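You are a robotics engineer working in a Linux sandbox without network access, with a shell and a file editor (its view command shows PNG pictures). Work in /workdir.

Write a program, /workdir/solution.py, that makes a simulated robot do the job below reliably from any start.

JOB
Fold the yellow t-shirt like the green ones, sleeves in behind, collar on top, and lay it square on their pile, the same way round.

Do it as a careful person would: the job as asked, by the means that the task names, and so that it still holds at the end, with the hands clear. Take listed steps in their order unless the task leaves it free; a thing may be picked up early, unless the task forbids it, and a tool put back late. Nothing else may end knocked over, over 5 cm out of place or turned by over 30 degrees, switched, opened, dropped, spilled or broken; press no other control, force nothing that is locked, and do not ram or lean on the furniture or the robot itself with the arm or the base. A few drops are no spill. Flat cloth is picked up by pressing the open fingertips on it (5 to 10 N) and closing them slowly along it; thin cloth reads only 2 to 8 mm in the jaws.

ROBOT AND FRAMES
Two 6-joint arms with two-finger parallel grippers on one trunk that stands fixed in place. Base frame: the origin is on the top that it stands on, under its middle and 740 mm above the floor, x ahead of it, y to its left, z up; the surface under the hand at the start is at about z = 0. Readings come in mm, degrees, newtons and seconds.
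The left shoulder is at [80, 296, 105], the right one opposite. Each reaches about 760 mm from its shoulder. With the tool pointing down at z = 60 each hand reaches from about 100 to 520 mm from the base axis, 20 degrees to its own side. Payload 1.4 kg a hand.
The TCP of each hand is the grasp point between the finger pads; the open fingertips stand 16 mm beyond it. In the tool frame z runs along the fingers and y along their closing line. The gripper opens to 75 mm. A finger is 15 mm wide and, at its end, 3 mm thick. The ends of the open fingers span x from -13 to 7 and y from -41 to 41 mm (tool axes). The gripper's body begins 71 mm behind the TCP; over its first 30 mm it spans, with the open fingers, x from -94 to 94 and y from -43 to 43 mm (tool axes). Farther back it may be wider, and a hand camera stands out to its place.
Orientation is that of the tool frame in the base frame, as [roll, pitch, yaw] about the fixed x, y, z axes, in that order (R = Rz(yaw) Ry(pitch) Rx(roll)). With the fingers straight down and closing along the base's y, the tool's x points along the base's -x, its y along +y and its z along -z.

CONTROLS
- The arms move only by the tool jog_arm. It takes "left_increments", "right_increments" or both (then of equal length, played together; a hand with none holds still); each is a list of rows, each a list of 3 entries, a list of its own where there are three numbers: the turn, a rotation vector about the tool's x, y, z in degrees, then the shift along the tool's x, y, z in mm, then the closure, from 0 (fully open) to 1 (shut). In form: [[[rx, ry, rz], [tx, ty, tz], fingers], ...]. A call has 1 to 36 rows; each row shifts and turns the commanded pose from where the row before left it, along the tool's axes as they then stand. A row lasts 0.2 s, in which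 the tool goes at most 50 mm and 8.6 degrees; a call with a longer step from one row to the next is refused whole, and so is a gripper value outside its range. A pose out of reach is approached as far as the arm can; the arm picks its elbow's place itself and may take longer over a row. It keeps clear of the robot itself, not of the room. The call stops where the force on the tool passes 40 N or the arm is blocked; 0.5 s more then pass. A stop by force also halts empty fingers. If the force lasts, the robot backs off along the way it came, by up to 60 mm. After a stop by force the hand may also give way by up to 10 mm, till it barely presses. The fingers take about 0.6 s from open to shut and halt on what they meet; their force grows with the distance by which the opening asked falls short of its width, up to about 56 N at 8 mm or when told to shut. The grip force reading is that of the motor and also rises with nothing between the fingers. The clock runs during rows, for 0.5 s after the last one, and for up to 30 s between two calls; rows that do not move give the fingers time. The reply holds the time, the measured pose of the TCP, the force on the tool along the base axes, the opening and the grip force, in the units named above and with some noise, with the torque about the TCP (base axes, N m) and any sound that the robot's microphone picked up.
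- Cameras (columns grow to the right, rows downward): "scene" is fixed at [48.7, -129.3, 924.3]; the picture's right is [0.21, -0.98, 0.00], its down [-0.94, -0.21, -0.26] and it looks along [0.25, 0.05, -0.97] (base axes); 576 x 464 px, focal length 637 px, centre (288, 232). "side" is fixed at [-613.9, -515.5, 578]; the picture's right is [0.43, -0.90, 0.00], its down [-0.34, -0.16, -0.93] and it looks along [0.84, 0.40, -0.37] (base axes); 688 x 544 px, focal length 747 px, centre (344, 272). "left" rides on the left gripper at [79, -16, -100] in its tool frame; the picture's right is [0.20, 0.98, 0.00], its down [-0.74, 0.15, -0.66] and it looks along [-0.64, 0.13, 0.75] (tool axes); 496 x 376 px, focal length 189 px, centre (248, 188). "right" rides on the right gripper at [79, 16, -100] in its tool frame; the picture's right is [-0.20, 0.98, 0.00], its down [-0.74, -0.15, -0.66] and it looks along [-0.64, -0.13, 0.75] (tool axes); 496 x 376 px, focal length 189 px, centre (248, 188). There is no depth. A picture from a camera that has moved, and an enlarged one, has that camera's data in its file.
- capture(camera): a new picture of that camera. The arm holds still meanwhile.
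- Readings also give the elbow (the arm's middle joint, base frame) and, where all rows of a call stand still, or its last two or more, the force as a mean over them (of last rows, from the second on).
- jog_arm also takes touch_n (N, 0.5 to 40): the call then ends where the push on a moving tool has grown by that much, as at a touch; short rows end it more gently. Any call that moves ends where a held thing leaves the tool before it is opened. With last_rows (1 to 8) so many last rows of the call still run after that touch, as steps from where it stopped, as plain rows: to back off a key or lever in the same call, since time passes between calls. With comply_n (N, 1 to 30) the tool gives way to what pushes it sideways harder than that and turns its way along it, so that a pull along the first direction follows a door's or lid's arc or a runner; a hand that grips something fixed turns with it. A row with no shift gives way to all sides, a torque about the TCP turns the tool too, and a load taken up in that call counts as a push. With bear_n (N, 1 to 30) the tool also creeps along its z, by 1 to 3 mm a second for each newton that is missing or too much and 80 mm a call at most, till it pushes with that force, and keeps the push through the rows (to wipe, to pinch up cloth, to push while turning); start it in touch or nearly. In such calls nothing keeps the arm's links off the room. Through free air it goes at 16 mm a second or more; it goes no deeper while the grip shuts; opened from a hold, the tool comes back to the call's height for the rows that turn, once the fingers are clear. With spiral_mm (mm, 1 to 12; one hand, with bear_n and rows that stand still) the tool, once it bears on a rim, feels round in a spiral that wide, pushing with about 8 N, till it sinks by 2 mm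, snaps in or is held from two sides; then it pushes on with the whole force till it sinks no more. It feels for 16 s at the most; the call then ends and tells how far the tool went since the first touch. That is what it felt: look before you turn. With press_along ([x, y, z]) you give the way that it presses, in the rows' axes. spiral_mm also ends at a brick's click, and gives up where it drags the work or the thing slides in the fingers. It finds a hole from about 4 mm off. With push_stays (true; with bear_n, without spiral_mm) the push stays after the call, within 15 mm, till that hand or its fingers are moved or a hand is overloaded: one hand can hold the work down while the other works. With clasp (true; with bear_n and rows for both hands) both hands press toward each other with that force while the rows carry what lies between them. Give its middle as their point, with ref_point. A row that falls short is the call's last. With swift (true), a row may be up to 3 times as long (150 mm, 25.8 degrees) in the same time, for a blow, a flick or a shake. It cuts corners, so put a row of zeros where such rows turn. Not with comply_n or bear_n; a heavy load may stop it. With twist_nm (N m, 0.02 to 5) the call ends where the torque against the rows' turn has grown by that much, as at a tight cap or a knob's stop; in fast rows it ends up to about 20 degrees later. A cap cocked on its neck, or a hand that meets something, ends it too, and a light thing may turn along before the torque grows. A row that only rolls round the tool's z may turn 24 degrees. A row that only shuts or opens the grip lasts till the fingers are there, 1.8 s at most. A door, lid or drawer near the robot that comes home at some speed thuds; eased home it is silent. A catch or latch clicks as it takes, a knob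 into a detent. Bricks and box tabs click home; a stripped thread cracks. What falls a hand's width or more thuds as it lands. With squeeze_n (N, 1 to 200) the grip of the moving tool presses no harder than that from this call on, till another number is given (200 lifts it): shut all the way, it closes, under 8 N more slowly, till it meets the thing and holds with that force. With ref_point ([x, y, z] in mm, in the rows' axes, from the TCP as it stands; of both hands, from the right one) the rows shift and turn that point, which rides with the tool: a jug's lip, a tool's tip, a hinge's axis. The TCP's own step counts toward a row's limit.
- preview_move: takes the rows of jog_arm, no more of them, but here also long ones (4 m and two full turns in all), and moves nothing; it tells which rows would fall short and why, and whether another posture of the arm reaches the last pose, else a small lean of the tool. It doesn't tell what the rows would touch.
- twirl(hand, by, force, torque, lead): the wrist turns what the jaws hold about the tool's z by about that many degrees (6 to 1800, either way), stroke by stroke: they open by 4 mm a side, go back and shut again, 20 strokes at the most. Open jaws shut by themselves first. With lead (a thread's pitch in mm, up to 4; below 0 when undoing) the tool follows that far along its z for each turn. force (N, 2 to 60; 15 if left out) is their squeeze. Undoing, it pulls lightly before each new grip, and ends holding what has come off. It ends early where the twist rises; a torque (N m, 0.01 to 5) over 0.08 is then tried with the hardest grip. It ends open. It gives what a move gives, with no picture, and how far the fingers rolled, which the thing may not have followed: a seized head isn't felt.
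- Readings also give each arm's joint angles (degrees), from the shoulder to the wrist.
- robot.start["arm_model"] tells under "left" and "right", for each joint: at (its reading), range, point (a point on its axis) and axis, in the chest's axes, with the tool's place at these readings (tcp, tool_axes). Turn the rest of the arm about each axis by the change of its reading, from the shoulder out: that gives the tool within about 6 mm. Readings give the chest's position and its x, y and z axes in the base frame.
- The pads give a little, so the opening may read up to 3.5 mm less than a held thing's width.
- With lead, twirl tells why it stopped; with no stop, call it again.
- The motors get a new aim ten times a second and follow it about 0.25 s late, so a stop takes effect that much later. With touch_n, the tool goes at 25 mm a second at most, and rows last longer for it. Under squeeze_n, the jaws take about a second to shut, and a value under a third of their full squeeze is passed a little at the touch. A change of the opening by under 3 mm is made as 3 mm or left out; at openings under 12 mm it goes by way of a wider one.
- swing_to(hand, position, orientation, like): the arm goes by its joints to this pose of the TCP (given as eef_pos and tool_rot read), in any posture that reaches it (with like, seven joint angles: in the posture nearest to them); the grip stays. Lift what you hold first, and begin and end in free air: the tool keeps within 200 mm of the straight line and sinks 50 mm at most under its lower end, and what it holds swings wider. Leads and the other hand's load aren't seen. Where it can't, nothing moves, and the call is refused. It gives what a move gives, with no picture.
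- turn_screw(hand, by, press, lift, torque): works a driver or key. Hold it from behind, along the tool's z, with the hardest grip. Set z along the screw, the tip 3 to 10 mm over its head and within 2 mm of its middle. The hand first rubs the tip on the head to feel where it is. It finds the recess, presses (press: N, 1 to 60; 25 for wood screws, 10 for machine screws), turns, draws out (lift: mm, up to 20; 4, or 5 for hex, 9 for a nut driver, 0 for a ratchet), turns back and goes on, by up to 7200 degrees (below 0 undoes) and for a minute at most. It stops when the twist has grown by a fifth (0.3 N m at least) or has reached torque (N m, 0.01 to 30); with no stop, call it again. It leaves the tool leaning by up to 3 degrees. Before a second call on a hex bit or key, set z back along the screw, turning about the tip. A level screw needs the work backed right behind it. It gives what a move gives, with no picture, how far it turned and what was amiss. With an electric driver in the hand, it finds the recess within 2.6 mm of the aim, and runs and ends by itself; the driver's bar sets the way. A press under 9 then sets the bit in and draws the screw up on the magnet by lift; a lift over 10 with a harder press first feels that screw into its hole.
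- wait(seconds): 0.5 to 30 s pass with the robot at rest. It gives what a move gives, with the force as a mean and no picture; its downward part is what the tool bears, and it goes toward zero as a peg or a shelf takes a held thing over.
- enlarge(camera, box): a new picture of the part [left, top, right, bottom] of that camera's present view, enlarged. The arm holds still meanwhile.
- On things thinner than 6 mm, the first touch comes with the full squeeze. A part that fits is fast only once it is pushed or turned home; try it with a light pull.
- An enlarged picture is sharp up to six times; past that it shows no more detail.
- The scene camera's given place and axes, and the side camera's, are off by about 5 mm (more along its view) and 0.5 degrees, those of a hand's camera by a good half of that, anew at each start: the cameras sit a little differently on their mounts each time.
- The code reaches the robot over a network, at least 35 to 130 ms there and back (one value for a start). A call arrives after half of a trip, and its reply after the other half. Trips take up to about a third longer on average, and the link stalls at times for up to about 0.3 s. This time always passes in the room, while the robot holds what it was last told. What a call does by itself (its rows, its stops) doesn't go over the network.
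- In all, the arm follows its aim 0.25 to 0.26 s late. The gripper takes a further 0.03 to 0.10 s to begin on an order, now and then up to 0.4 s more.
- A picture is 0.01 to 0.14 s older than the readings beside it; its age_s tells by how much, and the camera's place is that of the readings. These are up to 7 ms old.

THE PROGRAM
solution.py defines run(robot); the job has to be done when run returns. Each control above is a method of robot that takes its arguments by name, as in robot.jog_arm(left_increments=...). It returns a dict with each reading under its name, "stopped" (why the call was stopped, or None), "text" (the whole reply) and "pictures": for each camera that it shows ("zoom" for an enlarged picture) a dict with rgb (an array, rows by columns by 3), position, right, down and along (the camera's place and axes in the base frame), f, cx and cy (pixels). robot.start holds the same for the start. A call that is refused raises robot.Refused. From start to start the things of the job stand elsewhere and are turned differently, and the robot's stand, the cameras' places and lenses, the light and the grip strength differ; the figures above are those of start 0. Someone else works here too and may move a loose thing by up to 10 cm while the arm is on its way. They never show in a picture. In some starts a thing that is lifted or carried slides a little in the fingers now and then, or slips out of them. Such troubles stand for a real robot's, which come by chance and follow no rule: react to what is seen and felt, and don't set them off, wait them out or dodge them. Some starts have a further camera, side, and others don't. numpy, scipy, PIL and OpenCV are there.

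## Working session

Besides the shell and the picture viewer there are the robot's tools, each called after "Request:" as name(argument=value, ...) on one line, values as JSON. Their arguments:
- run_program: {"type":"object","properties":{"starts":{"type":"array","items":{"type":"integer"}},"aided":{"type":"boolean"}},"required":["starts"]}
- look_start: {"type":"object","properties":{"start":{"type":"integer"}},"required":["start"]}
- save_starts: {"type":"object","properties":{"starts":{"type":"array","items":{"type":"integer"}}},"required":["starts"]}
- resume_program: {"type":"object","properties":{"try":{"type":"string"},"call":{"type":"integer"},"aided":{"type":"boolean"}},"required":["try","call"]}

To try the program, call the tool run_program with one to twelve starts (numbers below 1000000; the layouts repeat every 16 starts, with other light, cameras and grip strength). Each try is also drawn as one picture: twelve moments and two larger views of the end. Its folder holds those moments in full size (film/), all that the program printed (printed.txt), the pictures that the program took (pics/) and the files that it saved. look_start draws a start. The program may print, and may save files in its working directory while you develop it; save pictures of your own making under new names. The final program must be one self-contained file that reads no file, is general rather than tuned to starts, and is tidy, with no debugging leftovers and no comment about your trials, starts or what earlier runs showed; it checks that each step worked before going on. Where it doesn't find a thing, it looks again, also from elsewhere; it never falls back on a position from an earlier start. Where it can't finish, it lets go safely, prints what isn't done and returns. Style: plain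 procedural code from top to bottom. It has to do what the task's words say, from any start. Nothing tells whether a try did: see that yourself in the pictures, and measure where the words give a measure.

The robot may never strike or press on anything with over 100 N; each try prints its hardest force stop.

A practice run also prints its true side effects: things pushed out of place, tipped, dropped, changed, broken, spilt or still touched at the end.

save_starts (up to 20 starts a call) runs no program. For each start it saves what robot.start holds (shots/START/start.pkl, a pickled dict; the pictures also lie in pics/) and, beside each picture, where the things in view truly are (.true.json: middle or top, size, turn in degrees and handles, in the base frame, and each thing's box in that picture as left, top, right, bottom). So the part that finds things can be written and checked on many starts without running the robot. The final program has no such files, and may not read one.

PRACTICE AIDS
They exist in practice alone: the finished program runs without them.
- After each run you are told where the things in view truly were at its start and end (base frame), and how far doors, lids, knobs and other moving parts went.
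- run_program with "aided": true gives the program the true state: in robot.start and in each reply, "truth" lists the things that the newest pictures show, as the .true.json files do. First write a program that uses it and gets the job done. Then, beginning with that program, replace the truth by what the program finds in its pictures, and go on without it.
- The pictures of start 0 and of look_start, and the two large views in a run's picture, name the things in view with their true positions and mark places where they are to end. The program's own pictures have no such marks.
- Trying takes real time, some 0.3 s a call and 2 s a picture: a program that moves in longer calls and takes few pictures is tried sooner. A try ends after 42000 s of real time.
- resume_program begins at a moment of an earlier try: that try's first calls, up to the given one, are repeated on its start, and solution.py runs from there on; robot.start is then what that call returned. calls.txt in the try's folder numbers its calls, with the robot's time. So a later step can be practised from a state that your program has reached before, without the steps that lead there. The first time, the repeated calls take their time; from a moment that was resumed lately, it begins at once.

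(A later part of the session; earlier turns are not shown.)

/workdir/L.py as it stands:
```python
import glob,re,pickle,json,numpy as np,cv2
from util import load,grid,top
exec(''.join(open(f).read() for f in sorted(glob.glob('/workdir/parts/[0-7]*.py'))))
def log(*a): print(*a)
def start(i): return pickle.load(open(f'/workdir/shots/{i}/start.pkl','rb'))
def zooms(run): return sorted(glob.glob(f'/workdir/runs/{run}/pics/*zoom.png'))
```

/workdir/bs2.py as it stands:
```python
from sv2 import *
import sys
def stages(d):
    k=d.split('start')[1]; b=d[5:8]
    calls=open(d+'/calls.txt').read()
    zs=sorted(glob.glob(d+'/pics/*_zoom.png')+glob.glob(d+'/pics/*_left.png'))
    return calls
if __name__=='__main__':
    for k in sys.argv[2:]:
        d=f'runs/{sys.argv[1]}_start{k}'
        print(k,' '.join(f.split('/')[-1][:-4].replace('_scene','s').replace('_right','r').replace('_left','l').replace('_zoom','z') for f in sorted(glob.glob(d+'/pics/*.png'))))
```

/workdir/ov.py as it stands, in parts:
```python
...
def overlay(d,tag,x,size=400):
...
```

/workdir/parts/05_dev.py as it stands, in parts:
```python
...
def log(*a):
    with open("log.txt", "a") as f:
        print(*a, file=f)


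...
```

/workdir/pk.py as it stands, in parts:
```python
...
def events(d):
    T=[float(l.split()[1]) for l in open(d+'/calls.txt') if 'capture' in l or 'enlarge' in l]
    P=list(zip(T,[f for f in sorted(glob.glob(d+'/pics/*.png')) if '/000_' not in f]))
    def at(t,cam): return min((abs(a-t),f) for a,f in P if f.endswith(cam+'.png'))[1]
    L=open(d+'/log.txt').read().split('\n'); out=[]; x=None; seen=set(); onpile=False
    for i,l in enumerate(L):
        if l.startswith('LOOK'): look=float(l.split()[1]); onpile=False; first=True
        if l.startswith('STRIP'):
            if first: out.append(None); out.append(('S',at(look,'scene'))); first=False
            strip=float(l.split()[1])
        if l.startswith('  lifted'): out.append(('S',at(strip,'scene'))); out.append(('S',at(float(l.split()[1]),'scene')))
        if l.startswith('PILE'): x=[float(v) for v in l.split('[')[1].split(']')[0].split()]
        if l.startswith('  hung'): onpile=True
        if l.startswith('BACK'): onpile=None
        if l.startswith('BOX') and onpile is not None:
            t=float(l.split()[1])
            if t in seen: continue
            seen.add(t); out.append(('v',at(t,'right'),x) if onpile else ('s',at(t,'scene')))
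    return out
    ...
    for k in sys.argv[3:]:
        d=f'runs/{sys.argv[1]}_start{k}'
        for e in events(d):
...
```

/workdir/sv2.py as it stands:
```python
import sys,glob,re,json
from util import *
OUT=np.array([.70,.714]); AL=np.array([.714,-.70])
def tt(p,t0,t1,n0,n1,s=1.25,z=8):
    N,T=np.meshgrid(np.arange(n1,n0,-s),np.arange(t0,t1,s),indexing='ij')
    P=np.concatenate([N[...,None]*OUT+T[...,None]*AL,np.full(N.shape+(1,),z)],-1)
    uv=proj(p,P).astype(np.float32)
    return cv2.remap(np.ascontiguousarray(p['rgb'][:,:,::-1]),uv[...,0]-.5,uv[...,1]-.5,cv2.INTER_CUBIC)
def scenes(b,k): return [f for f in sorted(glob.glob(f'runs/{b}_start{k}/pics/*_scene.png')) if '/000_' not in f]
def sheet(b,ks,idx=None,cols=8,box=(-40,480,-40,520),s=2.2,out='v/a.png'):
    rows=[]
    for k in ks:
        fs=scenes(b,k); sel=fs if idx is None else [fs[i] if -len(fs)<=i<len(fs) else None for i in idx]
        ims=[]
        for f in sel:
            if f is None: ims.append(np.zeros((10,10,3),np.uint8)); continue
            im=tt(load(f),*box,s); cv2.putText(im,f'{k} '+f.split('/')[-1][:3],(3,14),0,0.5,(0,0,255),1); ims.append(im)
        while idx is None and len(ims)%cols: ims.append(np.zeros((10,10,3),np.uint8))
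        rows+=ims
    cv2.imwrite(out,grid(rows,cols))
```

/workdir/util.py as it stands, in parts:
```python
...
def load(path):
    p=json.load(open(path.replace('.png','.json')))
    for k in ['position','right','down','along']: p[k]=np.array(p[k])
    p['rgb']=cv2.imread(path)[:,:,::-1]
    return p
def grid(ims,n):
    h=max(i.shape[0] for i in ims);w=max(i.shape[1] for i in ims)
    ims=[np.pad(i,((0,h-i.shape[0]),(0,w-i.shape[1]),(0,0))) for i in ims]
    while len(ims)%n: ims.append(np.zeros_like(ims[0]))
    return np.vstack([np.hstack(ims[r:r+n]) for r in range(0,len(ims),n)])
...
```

View /workdir/v/a.png

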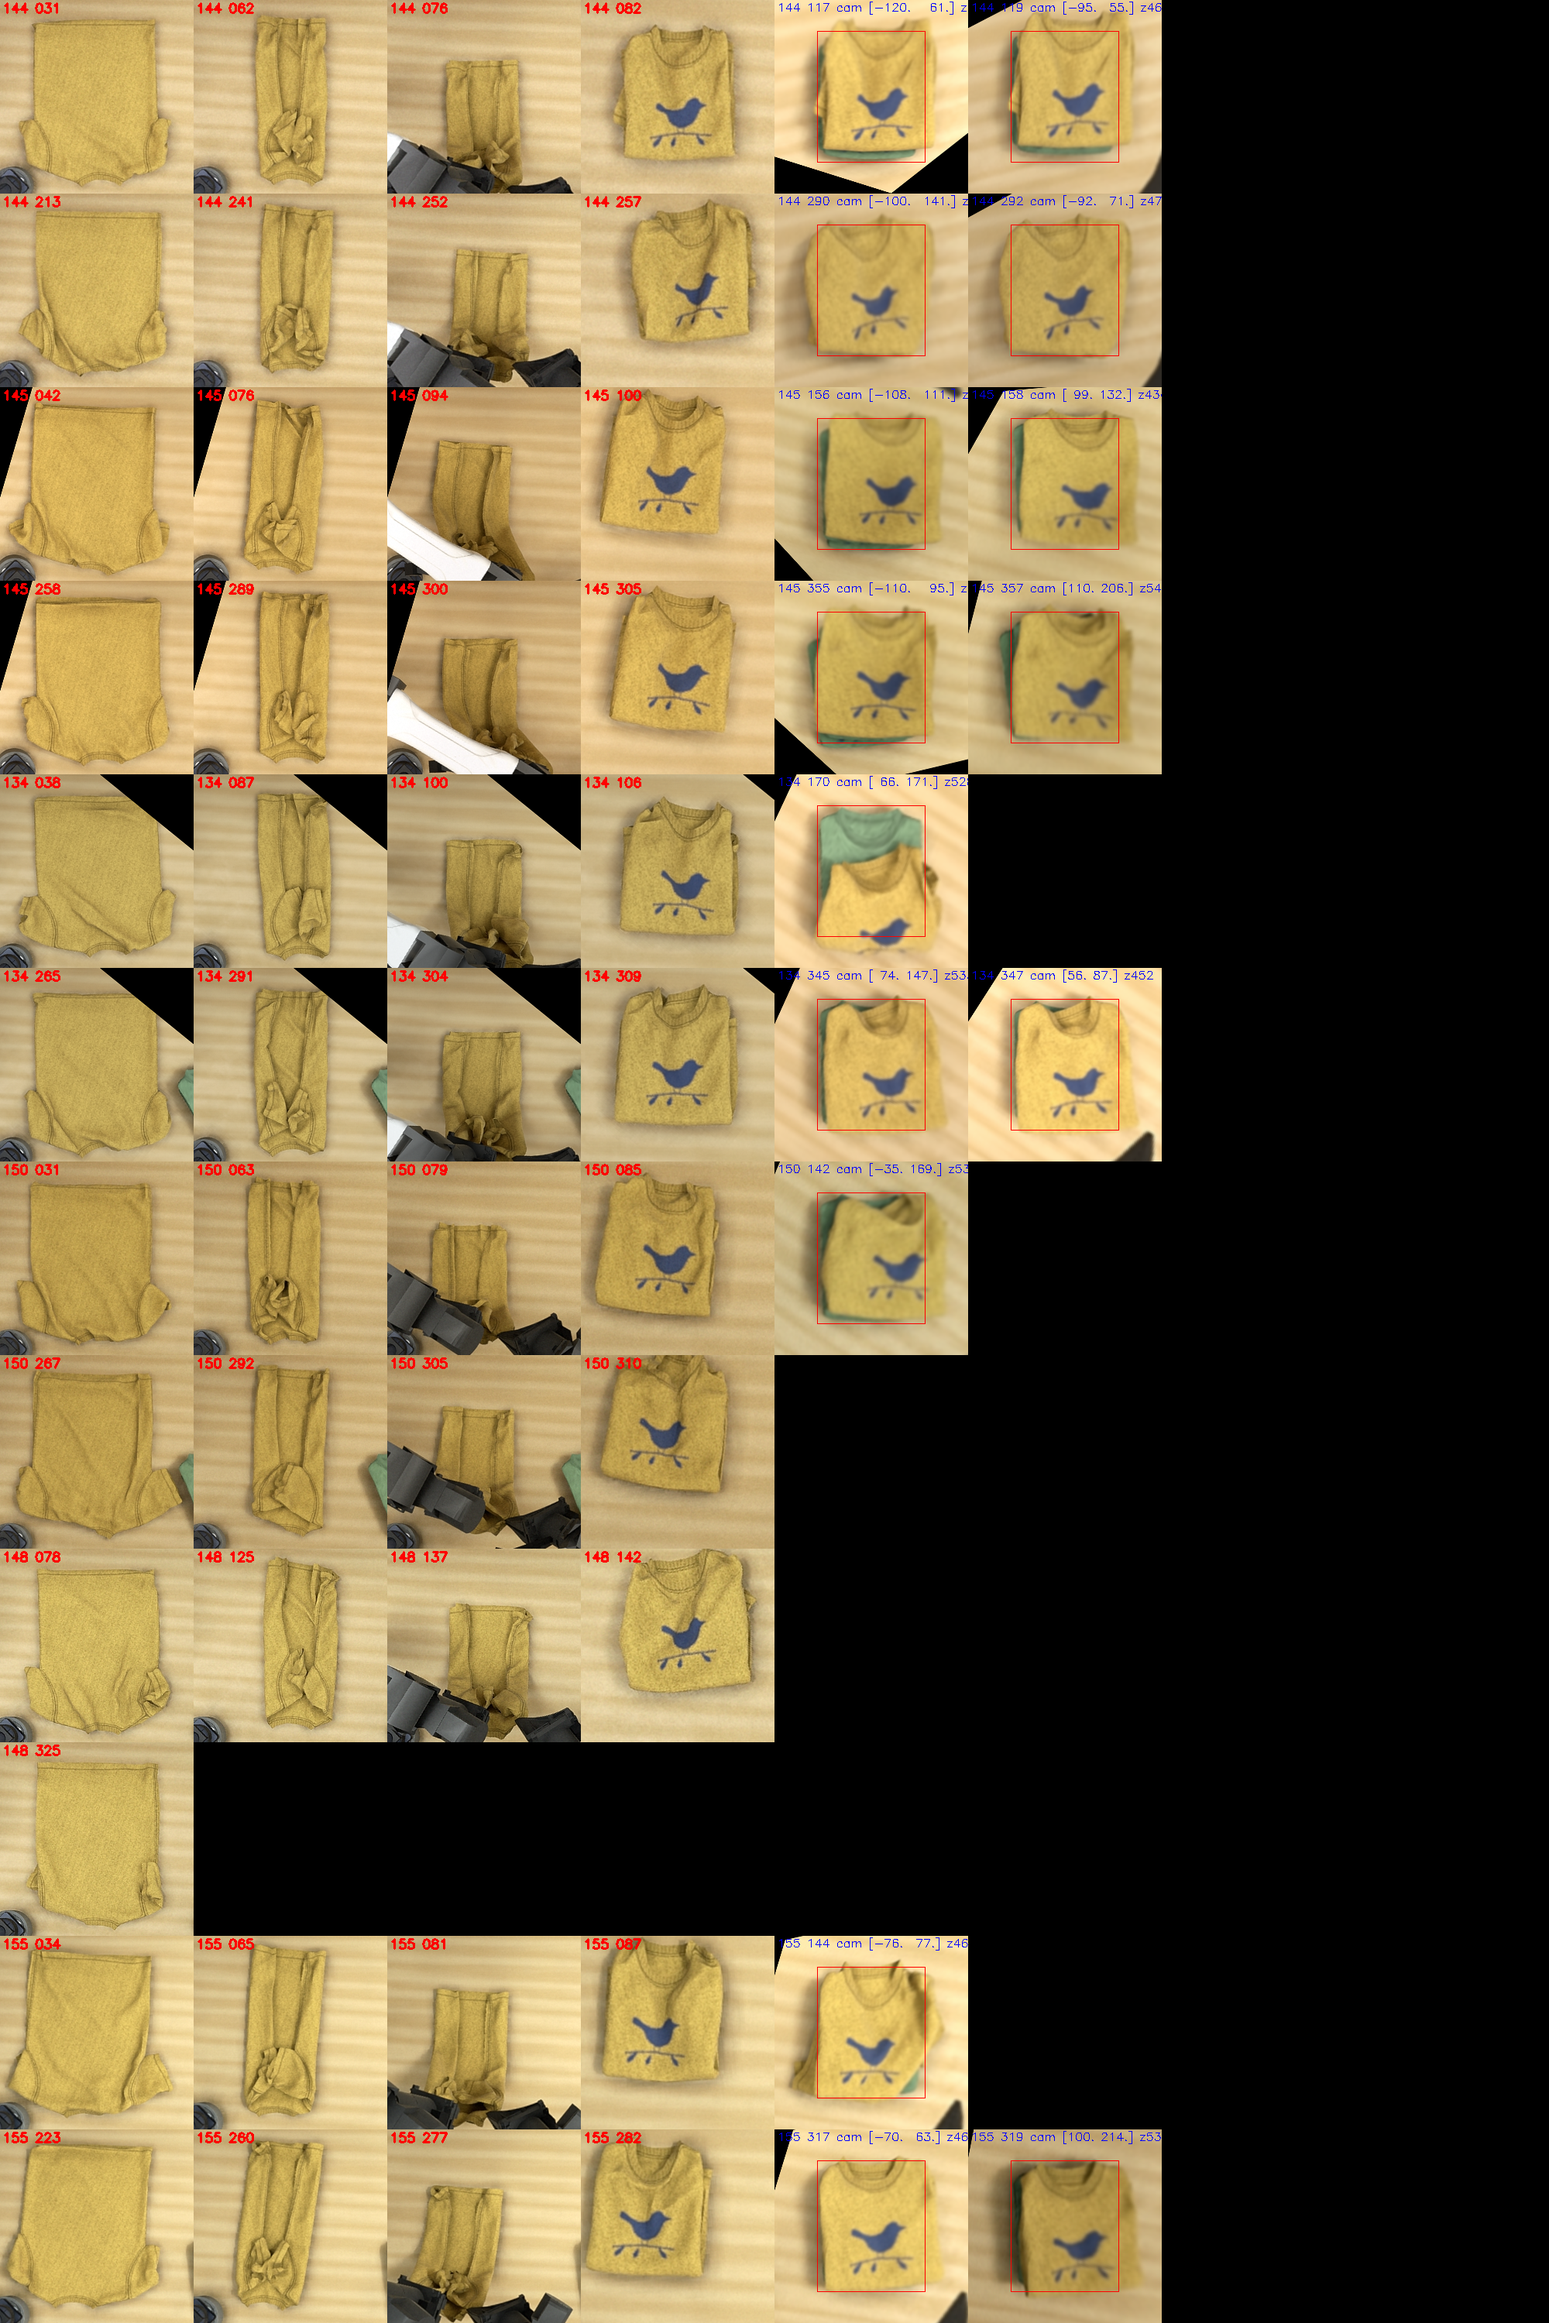

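```bash
cd /workdir && python bs2.py 047 144 | tr ' ' '\n' | tail -48 | tr '\n' ' '; python tq.py 047_start144 | tail -22 | cut -c1-220; cat tq.py; cat ov.py
```

```text
098r 101s 103z 104r 105l 108z 110r 111l 117r 119r 127s 135s 146s 164s 173s 186s 204s 213s 216l 217r 220s 222s 224s 227s 230l 231r 234s 236s 238s 241s 244l 249r 252s 257s 259r 261r 265l 271r 273r 276s 278z 279r 280l 283z 284r 285l 290r 292r        [[196,441,13],[298,410,9],[259,113,14],[221,150,11],[210,25,7]] open 0.5 top 44
STRIP 390.9 -1.0 [87, 89, 90, 90, 91, 91, 92, 92, 91, 91, 91, 91, 87, 87, 88, 87, 86, 87, 86] 5.0
STRIP 390.9 1.0 [91, 93, 93, 92, 93, 90, 92, 92, 91, 91, 90, 90, 88, 88, 89, 87, 86, 82, 78] 5.0
lifted 409.3 l [147,-94,202,22,1,-16] e[3,-2,2] gap 2.8 r [239,-161,196,30,33,65] e[6,-2,-4] gap 2.8
       [[191,326,13],[300,298,9],[282,88,103],[202,84,82],[211,21,187]] open 0.38 top 216
HALF 409.3 329 4 [-291.   13.] [array([395., -83.]), array([387.,  76.])] [array([389., -53.]), array([372.,  51.])] [(np.float64(15.168267515699327),
       [[189,330,12],[301,312,8],[332,251,24],[162,230,19],[216,368,2]] open 0.3 top 53
BOX 419.8 [352.  22.] 48 [221. 200.] 0.97 12
       [[195,190,181],[165,239,13],[354,206,118],[164,175,87],[209,228,179]] open 0.13 top 218
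raised 450.1 l [250,4,171,72,15,-8] e[-5,-5,-4] gap 6.2 r [363,-86,168,26,50,-64] e[10,0,-7] gap 5.3
hung 453.6 l [309,-397,225,85,9,-2] e[-2,2,6] gap 6.2 r [375,-519,217,34,51,-63] e[0,1,-2] gap 5.3
       [[516,-66,228],[501,-2,58],[661,-135,169],[491,-71,128],[540,-36,225]] open 0.13 top 265
       [[516,-66,228],[501,-2,58],[661,-133,169],[491,-72,128],[540,-36,225]] open 0.13 top 265
laid 457.8 l [466,-320,104,73,-7,-75] e[3,0,17] gap 6.2 r [524,-442,80,11,17,-57] e[-6,3,7] gap 5.3
       [[576,111,84],[513,30,43],[709,4,53],[526,23,70],[602,131,59]] open 0.28 top 111
       [[575,110,85],[513,30,43],[709,4,53],[526,23,70],[602,131,59]] open 0.28 top 111
       [[571,119,48],[513,30,43],[692,4,13],[521,29,63],[598,141,43]] open 0.32 top 90
BOX 467.4 [ 457. -393.] 29 [229. 212.] 0.97 11
FINAL [3. 7.] -1 [229. 212.] green 0
BOX 469.9 [ 459. -381.] 27 [226. 208.] 0.97 10
BOX 469.9 [ 457. -393.] 29 [229. 212.] 0.97 11
FINAL [3. 7.] -1 [229. 212.] green 0
# tq.py RUN: truth in table coordinates
from L import *
import sys,json
F=np.array([ALONG,OUT]); prev=None
for l in open(f'runs/{sys.argv[1]}/log.txt'):
    if l.startswith('   truth'):
        t=json.loads(l[9:]); s=str([[*(F@p[:2]).round().astype(int).tolist(),int(p[2])] for p in t[0]+[t[1]]]).replace(' ','')+f' open {t[2]} top {t[3]}'
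        if s!=prev: print('      ',s)
        prev=s
    elif l.startswith(tuple(sys.argv[2:]) or ('LOOK','STRIP','HALF','BOX','  raised','  hung','  laid','FINAL','  lifted')): print(l.strip()[:150])
from L import *
import sys
def log(*a): pass
def overlay(d,tag,x,size=400):
    f=glob.glob(f'runs/{d}/pics/{tag}_right.png')[0]; p=load(f); x=np.array(x,float)
    r=pickle.load(open('shots/0/start.pkl','rb')) if 0 else None
    R=np.array([p['right'],p['down'],p['along']]); C=np.array([[-0.20,0.98,0],[-0.74,-0.15,-0.66],[-0.64,-0.13,0.75]]); A=R.T@C
    tips=np.array(p['position'])+A@(FINGERTIPS-np.array([79,16,-100.]))
    p=drooped(p,tips,x[3:]); ax=toward(x[2]); st=np.linspace(-170,170,size); xy=x[:2]-st[:,None,None]*ax-st[None,:,None]*left_of(ax)
    im=np.ascontiguousarray(sample(p,xy,PILE_TOP+8)[0][...,::-1].astype(np.uint8)); k=size/340
    cv2.rectangle(im,(int((170-94.5)*k),int((170-114.5)*k)),(int((170+94.5)*k),int((170+114.5)*k)),(0,0,255),1)
    c=frame_of(ax)@(np.array(p['position'])[:2]-x[:2]); cv2.putText(im,f"{d[9:]} {tag} cam {c.round()} z{p['position'][2]:.0f}",(3,14),0,0.5,(255,0,0),1)
    return im
if __name__=='__main__':
    J=[('038_start97','140',[390.4,-344.6,59.4,-0.8,-0.4,9.5]),('038_start99','123',[455.6,-423.2,18.1,0.2,-1.6,17.6]),('038_start105','145',[532.3,-363.5,17.8,-0.8,-1,28.6]),('038_start102','153',[500.3,-281.7,75.6,-2.3,0.3,-14.9]),('038_start102','164',[500.3,-281.7,75.6,-2.3,0.3,-14.9])]
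    cv2.imwrite('v/a.png',grid([overlay(*j) for j in J],5))
```

View /workdir/runs/047_start144/film.png

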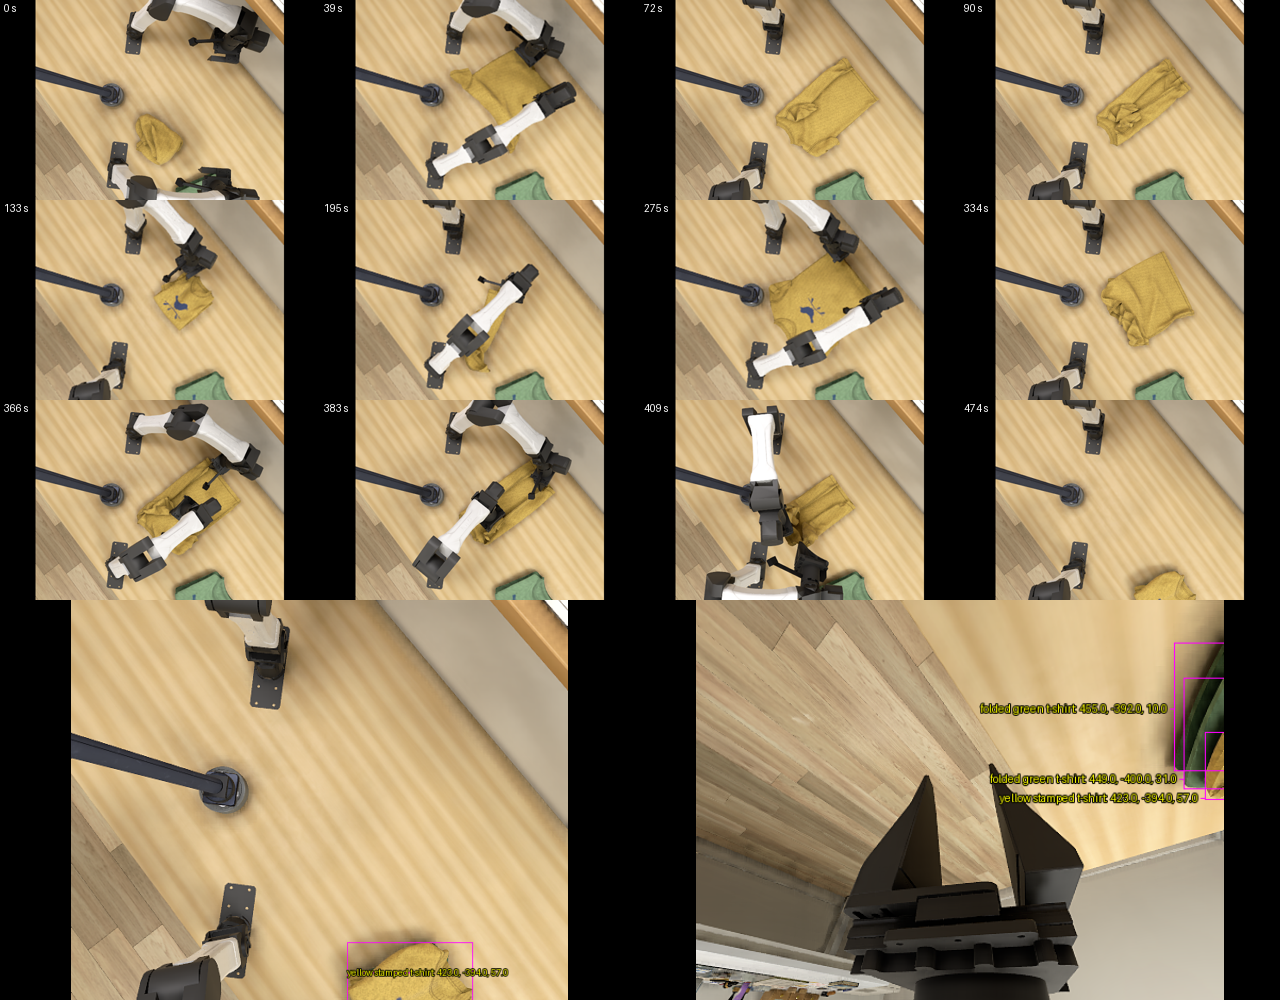

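```bash
cd /workdir && python pk.py 047 6 146 147 149 151 154 157 && python - <<'E'
import cv2
a=cv2.imread('/workdir/v/a.png'); print(a.shape); h=a.shape[0]//333
import numpy as np
k=(h+1)//2*333
b=np.zeros((k,a.shape[1],3),np.uint8); b[:a.shape[0]-k]=a[k:]
cv2.imwrite('/workdir/v/a.png',cv2.resize(np.hstack([a[:k],b]),None,fx=0.5,fy=0.5,interpolation=cv2.INTER_AREA))
E
```

```text
(3996, 1998, 3)
```

View /workdir/v/a.png

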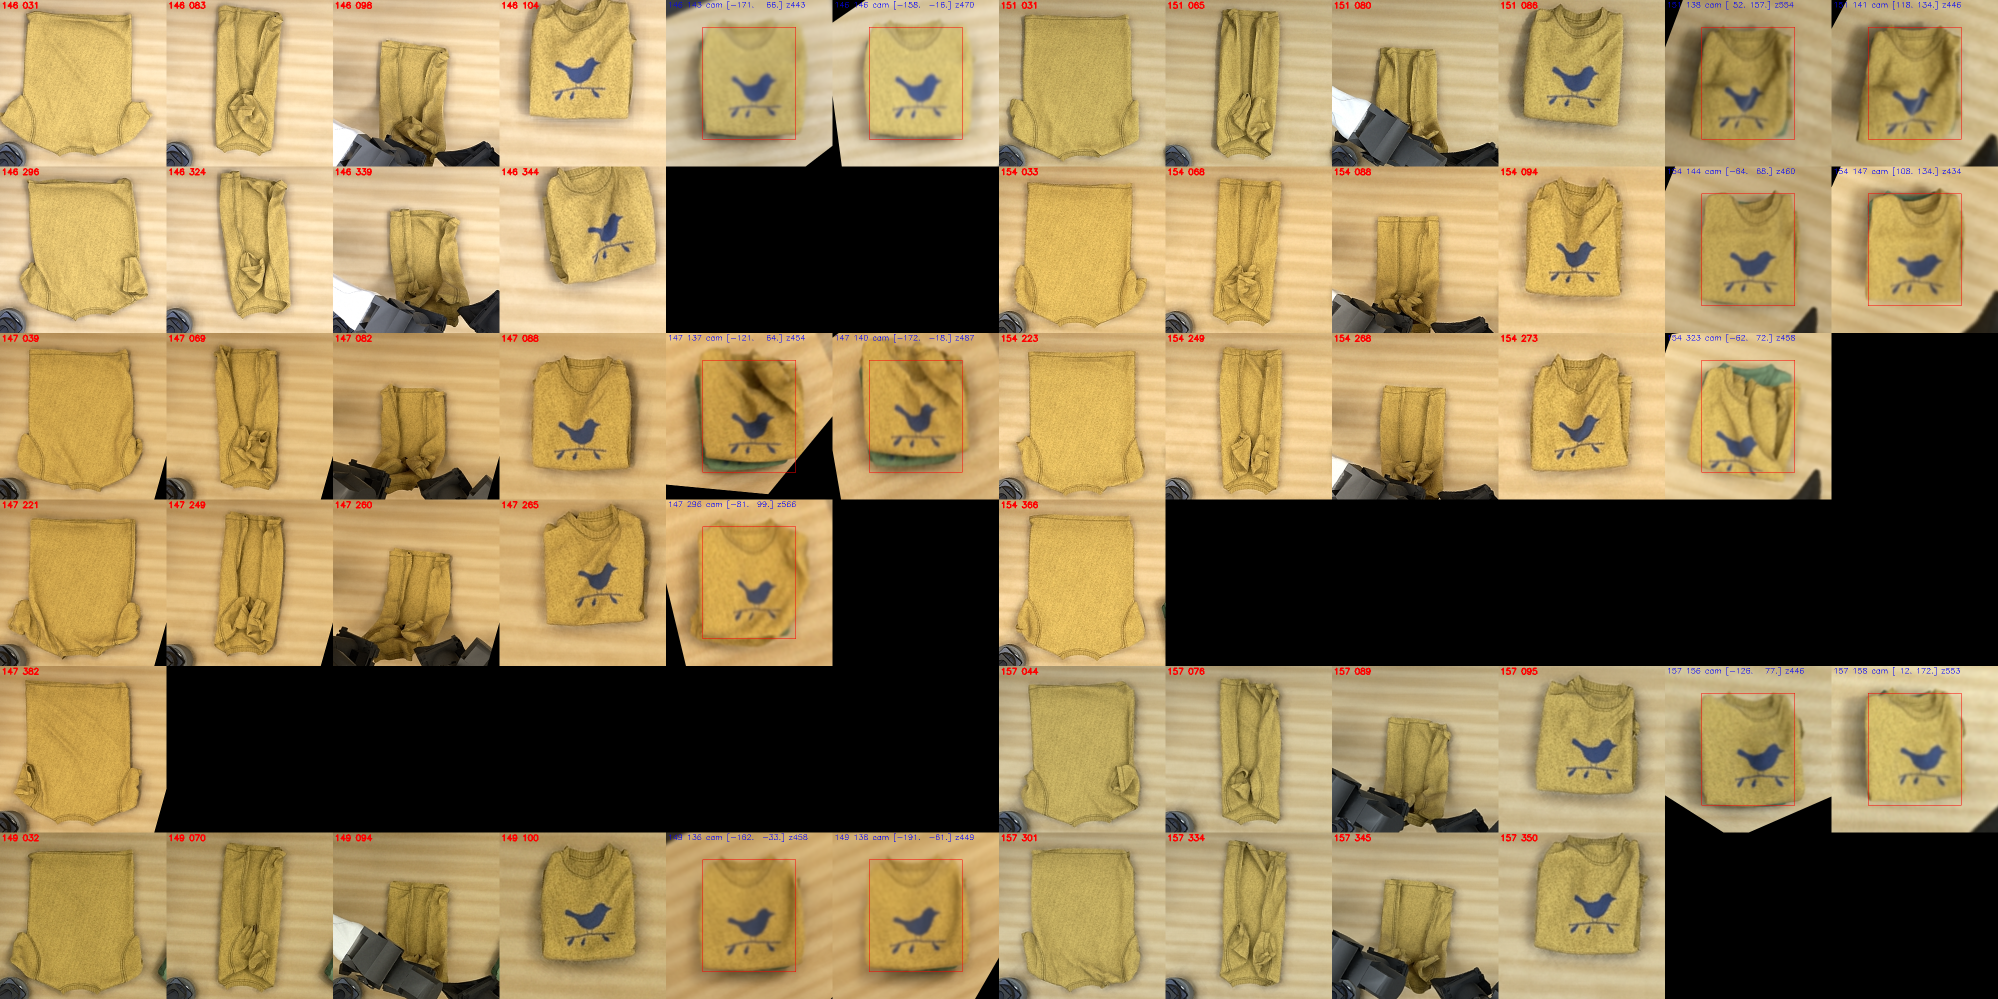

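```bash
cd /workdir && python tr.py '047' | cut -c1-200; python tr2.py '047' | cut -c1-200; cat tr2.py
```

```text
047_134 [-51.  -7.] 6 [166. 210.]  | crease [[-136, -113], [-148, 82]] collar [[41, -68], [8, 74]] neck [17. -2.] top 86 pile err [-11. -11.] 3
047_134 [ -5. -16.] 3 [223. 201.]  | crease [[-98, -124], [-118, 74]] collar [[105, -87], [86, 79]] neck [92.  8.] top 80 pile err [-13. -10.] 3
047_134 [ -5. -16.] 3 [223. 205.]  | crease [[-99, -125], [-117, 72]] collar [[105, -88], [88, 73]] neck [94.  8.] top 80 pile err [91. 71.] 3
047_144 [14. -9.] 1 [217. 198.]  | crease [[-89, -107], [-95, 80]] collar [[121, -89], [104, 69]] neck [116. -12.] top 79 pile err [ 9. -4.] 0
047_144 [14. -9.] 1 [217. 198.]  | crease [[-89, -107], [-95, 80]] collar [[121, -89], [104, 69]] neck [116. -12.] top 79 pile err [ 9. -4.] 0
047_144 [3. 7.] -1 [229. 212.]  | crease [[-112, -66], [-91, 105]] collar [[99, -96], [90, 101]] neck [107.  34.] top 90 pile err [ 8. -5.] 1
047_144 [3. 7.] -1 [229. 212.]  | crease [[-112, -66], [-91, 105]] collar [[99, -96], [90, 101]] neck [107.  34.] top 90 pile err [ 8. -5.] 1
047_145 [  5. -18.] -2 [216. 197.]  | crease [[-105, -118], [-100, 81]] collar [[103, -112], [98, 75]] neck [107. -23.] top 73 pile err [-4. -3.] 1
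047_145 [  6. -18.] -2 [226. 189.]  | crease [[-104, -119], [-92, 72]] collar [[105, -113], [104, 62]] neck [113. -30.] top 74 pile err [95. 99.] 4
047_145 [ 4. -4.] -3 [216. 202.]  | crease [[-103, -90], [-97, 95]] collar [[106, -83], [108, 75]] neck [101. -18.] top 83 pile err [4. 1.] 0
047_145 [ 4. -4.] -3 [218. 198.]  | crease [[-102, -91], [-92, 92]] collar [[107, -83], [107, 75]] neck [102. -20.] top 82 pile err [109.  85.] 6
047_146 [ 3. -6.] 1 [222. 208.]  | crease [[-114, -104], [-104, 85]] collar [[99, -110], [105, 71]] neck [110. -10.] top 80 pile err [  3. -15.] -5
047_146 [ 3. -6.] 1 [222. 208.]  | crease [[-114, -104], [-104, 85]] collar [[99, -110], [105, 71]] neck [110. -10.] top 80 pile err [  3. -15.] -5
047_147 [15. -2.] 0 [216. 207.]  | crease [[-94, -105], [-79, 82]] collar [[80, -106], [110, 74]] neck [114. -20.] top 100 pile err [  6. -14.] -7
047_147 [15. -2.] 0 [216. 207.]  | crease [[-94, -105], [-79, 82]] collar [[80, -106], [110, 74]] neck [114. -20.] top 100 pile err [  6. -14.] -7
047_147 [-6.  0.] -6 [243. 216.]  | crease [[-112, -43], [-106, 114]] collar [[79, -104], [94, 100]] neck [112.  13.] top 94 pile err [10. -2.] -2
047_149 [-3. -5.] 1 [217. 203.]  | crease [[-101, -103], [-111, 81]] collar [[99, -76], [91, 80]] neck [99.  4.] top 86 pile err [ 1. -3.] -1
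047_149 [-3. -5.] 1 [217. 203.]  | crease [[-101, -103], [-111, 81]] collar [[99, -76], [91, 80]] neck [99.  4.] top 86 pile err [ 1. -3.] -1
047_150 [ -1. -20.] 0 [207. 208.]  | crease [[-104, -123], [-102, 75]] collar [[108, -93], [85, 61]] neck [ 77. -13.] top 85 pile err [-6. -7.] 3
047_151 [-8. 15.] -6 [232. 188.]  | crease [[-90, -61], [-95, 120]] collar [[95, -75], [101, 83]] neck [105.   5.] top 96 pile err [0. 6.] 1
047_151 [-7. 15.] -6 [238. 195.]  | crease [[-95, -59], [-93, 125]] collar [[93, -77], [105, 80]] neck [108.   0.] top 88 pile err [57. 52.] -6
047_154 [-1. -2.] -3 [216. 194.]  | crease [[-110, -94], [-104, 94]] collar [[104, -76], [96, 84]] neck [91. -3.] top 79 pile err [ 2. -4.] 1
047_154 [-1. -2.] -3 [220. 184.]  | crease [[-110, -94], [-99, 89]] collar [[104, -78], [94, 75]] neck [93. -4.] top 83 pile err [48. 35.] 1
047_154 [-17.   9.] -12 [194. 200.]  | crease [[-128, -66], [-96, 117]] collar [[63, -100], [81, 80]] neck [64. 14.] top 101 pile err [-1. -7.] 0
047_155 [-5.  2.] -13 [240. 211.]  | crease [[-118, -37], [-107, 141]] collar [[23, -142], [115, 48]] neck [110.   3.] top 87 pile err [1. 1.] 2
047_155 [  0. -12.] 5 [217. 201.]  | crease [[-94, -121], [-116, 76]] collar [[107, -89], [85, 86]] neck [103.   3.] top 74 pile err [1. 1.] 2
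047_155 [  1. -12.] 5 [220. 202.]  | crease [[-94, -122], [-115, 75]] collar [[107, -89], [95, 74]] neck [106.   2.] top 77 pile err [67. 66.] 6
047_157 [-6. -4.] 2 [216. 201.]  | crease [[-109, -102], [-118, 86]] collar [[100, -77], [88, 95]] neck [94. -9.] top 88 pile err [-2.  8.] 0
047_157 [-6. -4.] 2 [225. 193.]  | crease [[-110, -104], [-117, 81]] collar [[100, -81], [85, 89]] neck [ 97. -14.] top 86 pile err [ 99. 101.] 2
import glob,re,json,sys,numpy as np
np.set_printoptions(suppress=True,linewidth=200)
R=[]
for d in sorted(glob.glob(f'runs/{sys.argv[1]}_*')):
    L=open(d+'/log.txt').read().split('\n'); g=None; tr=None; X=[]; hung=False
    for i,l in enumerate(L):
        if l.startswith('   green'):
            c=json.loads(l[9:].split(']')[0]+']')
            if c[2]>20: g=(np.array(c[:2]),float(l.split(']')[1].split()[0]))
        if l.startswith('   truth'): tr=(i,json.loads(l.split()[1]))
        if l.startswith('PILE'): X.append((np.array([float(v) for v in l.split('[')[1].split(']')[0].split()]),g))
        if l.startswith('  hung'): hung=True
        if l.startswith('  laid'): laid=[np.array(json.loads(t)[:3]) for t in l.split() if t.startswith('[')]
        if l.startswith('FINAL') and hung and i-tr[0]<6:
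            hung=False; g0=X[-1][1]; a=np.radians(g0[1]); F=np.array([[np.cos(a),np.sin(a)],[-np.sin(a),np.cos(a)]])
            C=(np.array(tr[1][4])[:,:2]-g0[0])@F.T; N=(np.array(tr[1][1])[:2]-g0[0])@F.T
            C=C[np.argsort(C[:,0])]
            e1,e2=[np.append((x[0][:2]-g0[0])@F.T,x[0][2]-g0[1]) for x in X[-2:]]
            print(d[5:].replace('start',''),'fit',e1.round(),'corr',e2.round(),'crease',C[:2].mean(0).round(),'collar',C[2:].mean(0).round(),'neck',N.round(),'hands',[((h[:2]-g0[0])@F.T).round() for h in laid],[h[2] for h in laid],'moved',((g[0]-g0[0])@F.T).round(),g[1]-g0[1],'lreach',round(np.linalg.norm(laid[0][:2]-[60,300])))
            R.append([*e1,*e2,*C[:2].mean(0),*C[2:].mean(0)])
R=np.array(R); R=R[np.abs(R[:,6]+100)<30]; print(len(R),R.mean(0).round(),R.std(0).round()); print(np.corrcoef(R.T).round(1)[:6,6:])Traceback (most recent call last):
  File "/workdir/tr2.py", line 19, in <module>
    print(d[5:].replace('start',''),'fit',e1.round(),'corr',e2.round(),'crease',C[:2].mean(0).round(),'collar',C[2:].mean(0).round(),'neck',N.round(),'hands',[((h[:2]-g0[0])@F.T).round() for h in laid],[h[2] for h in laid],'moved',((g[0]-g0[0])@F.T).round(),g[1]-g0[1],'lreach',round(np.linalg.norm(laid[0][:2]-[60,300])))
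                                                                                                                                                                                                    ^^^^
NameError: name 'laid' is not defined
```

```bash
cd /workdir && ls *.py | tr '\n' ' '; cat > hg.py <<'E'
# hg.py BATCH k[:n]...: pack, pinch views, raised, hung, laid
from pk import *
def rows(d):
    T=[float(l.split()[1]) for l in open(d+'/calls.txt') if 'capture' in l or 'enlarge' in l]
    P=list(zip(T,[f for f in sorted(glob.glob(d+'/pics/*.png')) if '/000_' not in f]))
    def at(t,cam,after=False):
        c=[(abs(a-t),f) for a,f in P if f.endswith(cam+'.png') and (not after or a>=t-0.05)]
        return min(c)[1] if c and min(c)[0]<3 else None
    L=open(d+'/log.txt').read().split('\n'); out=[]; cur=None
    for l in L:
        if l.startswith('BOX'): box=float(l.split()[1])
        if l.startswith('PILE'): x=[float(v) for v in l.split('[')[1].split(']')[0].split()]
        if l.startswith('  holds left'): cur={'pack':at(box,'scene')}; out.append(cur)
        if cur is None: continue
        if l.startswith('  raised'): cur['raised']=at(float(l.split()[1]),'scene')
        for k in ('hung','laid'):
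            if l.startswith('  '+k):
                t=float(l.split()[1])
                for c in ('zoom','right','left'): cur[k+c]=at(t,c,True)
        if l.startswith('BOX') and 'laidright' in cur and 'v' not in cur: cur['v']=(at(box,'right'),x)
    return out
if __name__=='__main__':
    keys=['pack','raised','hungzoom','hungleft','hungright','laidzoom','laidleft','laidright','v']; size=220; ims=[]
    if sys.argv[2].startswith('-'): keys=[keys[int(c)] for c in sys.argv.pop(2)[1:]]; size=min(2000//len(keys),400)
    for a in sys.argv[2:]:
        k,*n=a.split(':'); d=f'runs/{sys.argv[1]}_start{k}'
        for i,r in enumerate(rows(d)):
            if n and str(i) not in n: continue
            for key in keys:
                f=r.get(key)
                if f is None: im=np.zeros((size,size,3),np.uint8)
                elif key=='v': im=overlay(d[5:],os.path.basename(f[0])[:3],f[1],size)
                elif key=='pack': im=tt(load(f),50,380,70,400,330/size)
                elif key=='raised': im=tt(load(f),0,450,0,450,450/size)
                else: im=cv2.resize(cv2.imread(f) if 'zoom' in key else cv2.imread(f)[:330,60:436],(size,size),interpolation=cv2.INTER_AREA)
                im=im[:size,:size].copy()
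                if key!='v': cv2.putText(im,f'{k}:{i} {key}',(3,16),0,0.5,(0,0,255),2)
                ims.append(im)
    cv2.imwrite('v/a.png',grid(ims,len(keys)))
E
python hg.py 047 147 151 154 155 150 144
```

```text
L.py bs.py bs2.py bv.py ds.py ds2.py dv.py ed.py exp.py exp_016.py exp_side.py fin.py fv.py hd.py hd2.py hd3.py hv.py kin.py lk.py m2.py mock.py motion.py mv.py ov.py packs.py pk.py pv.py rv.py rv2.py s1.py s2.py s3.py sm.py solution.py sq.py sv.py sv2.py t.py t2.py t3.py tp.py tq.py tr.py tr2.py util.py vw.py x_begin.py x_fold.py x_hang.py x_loose.py x_push.py x_res.py x_roll.py 
```

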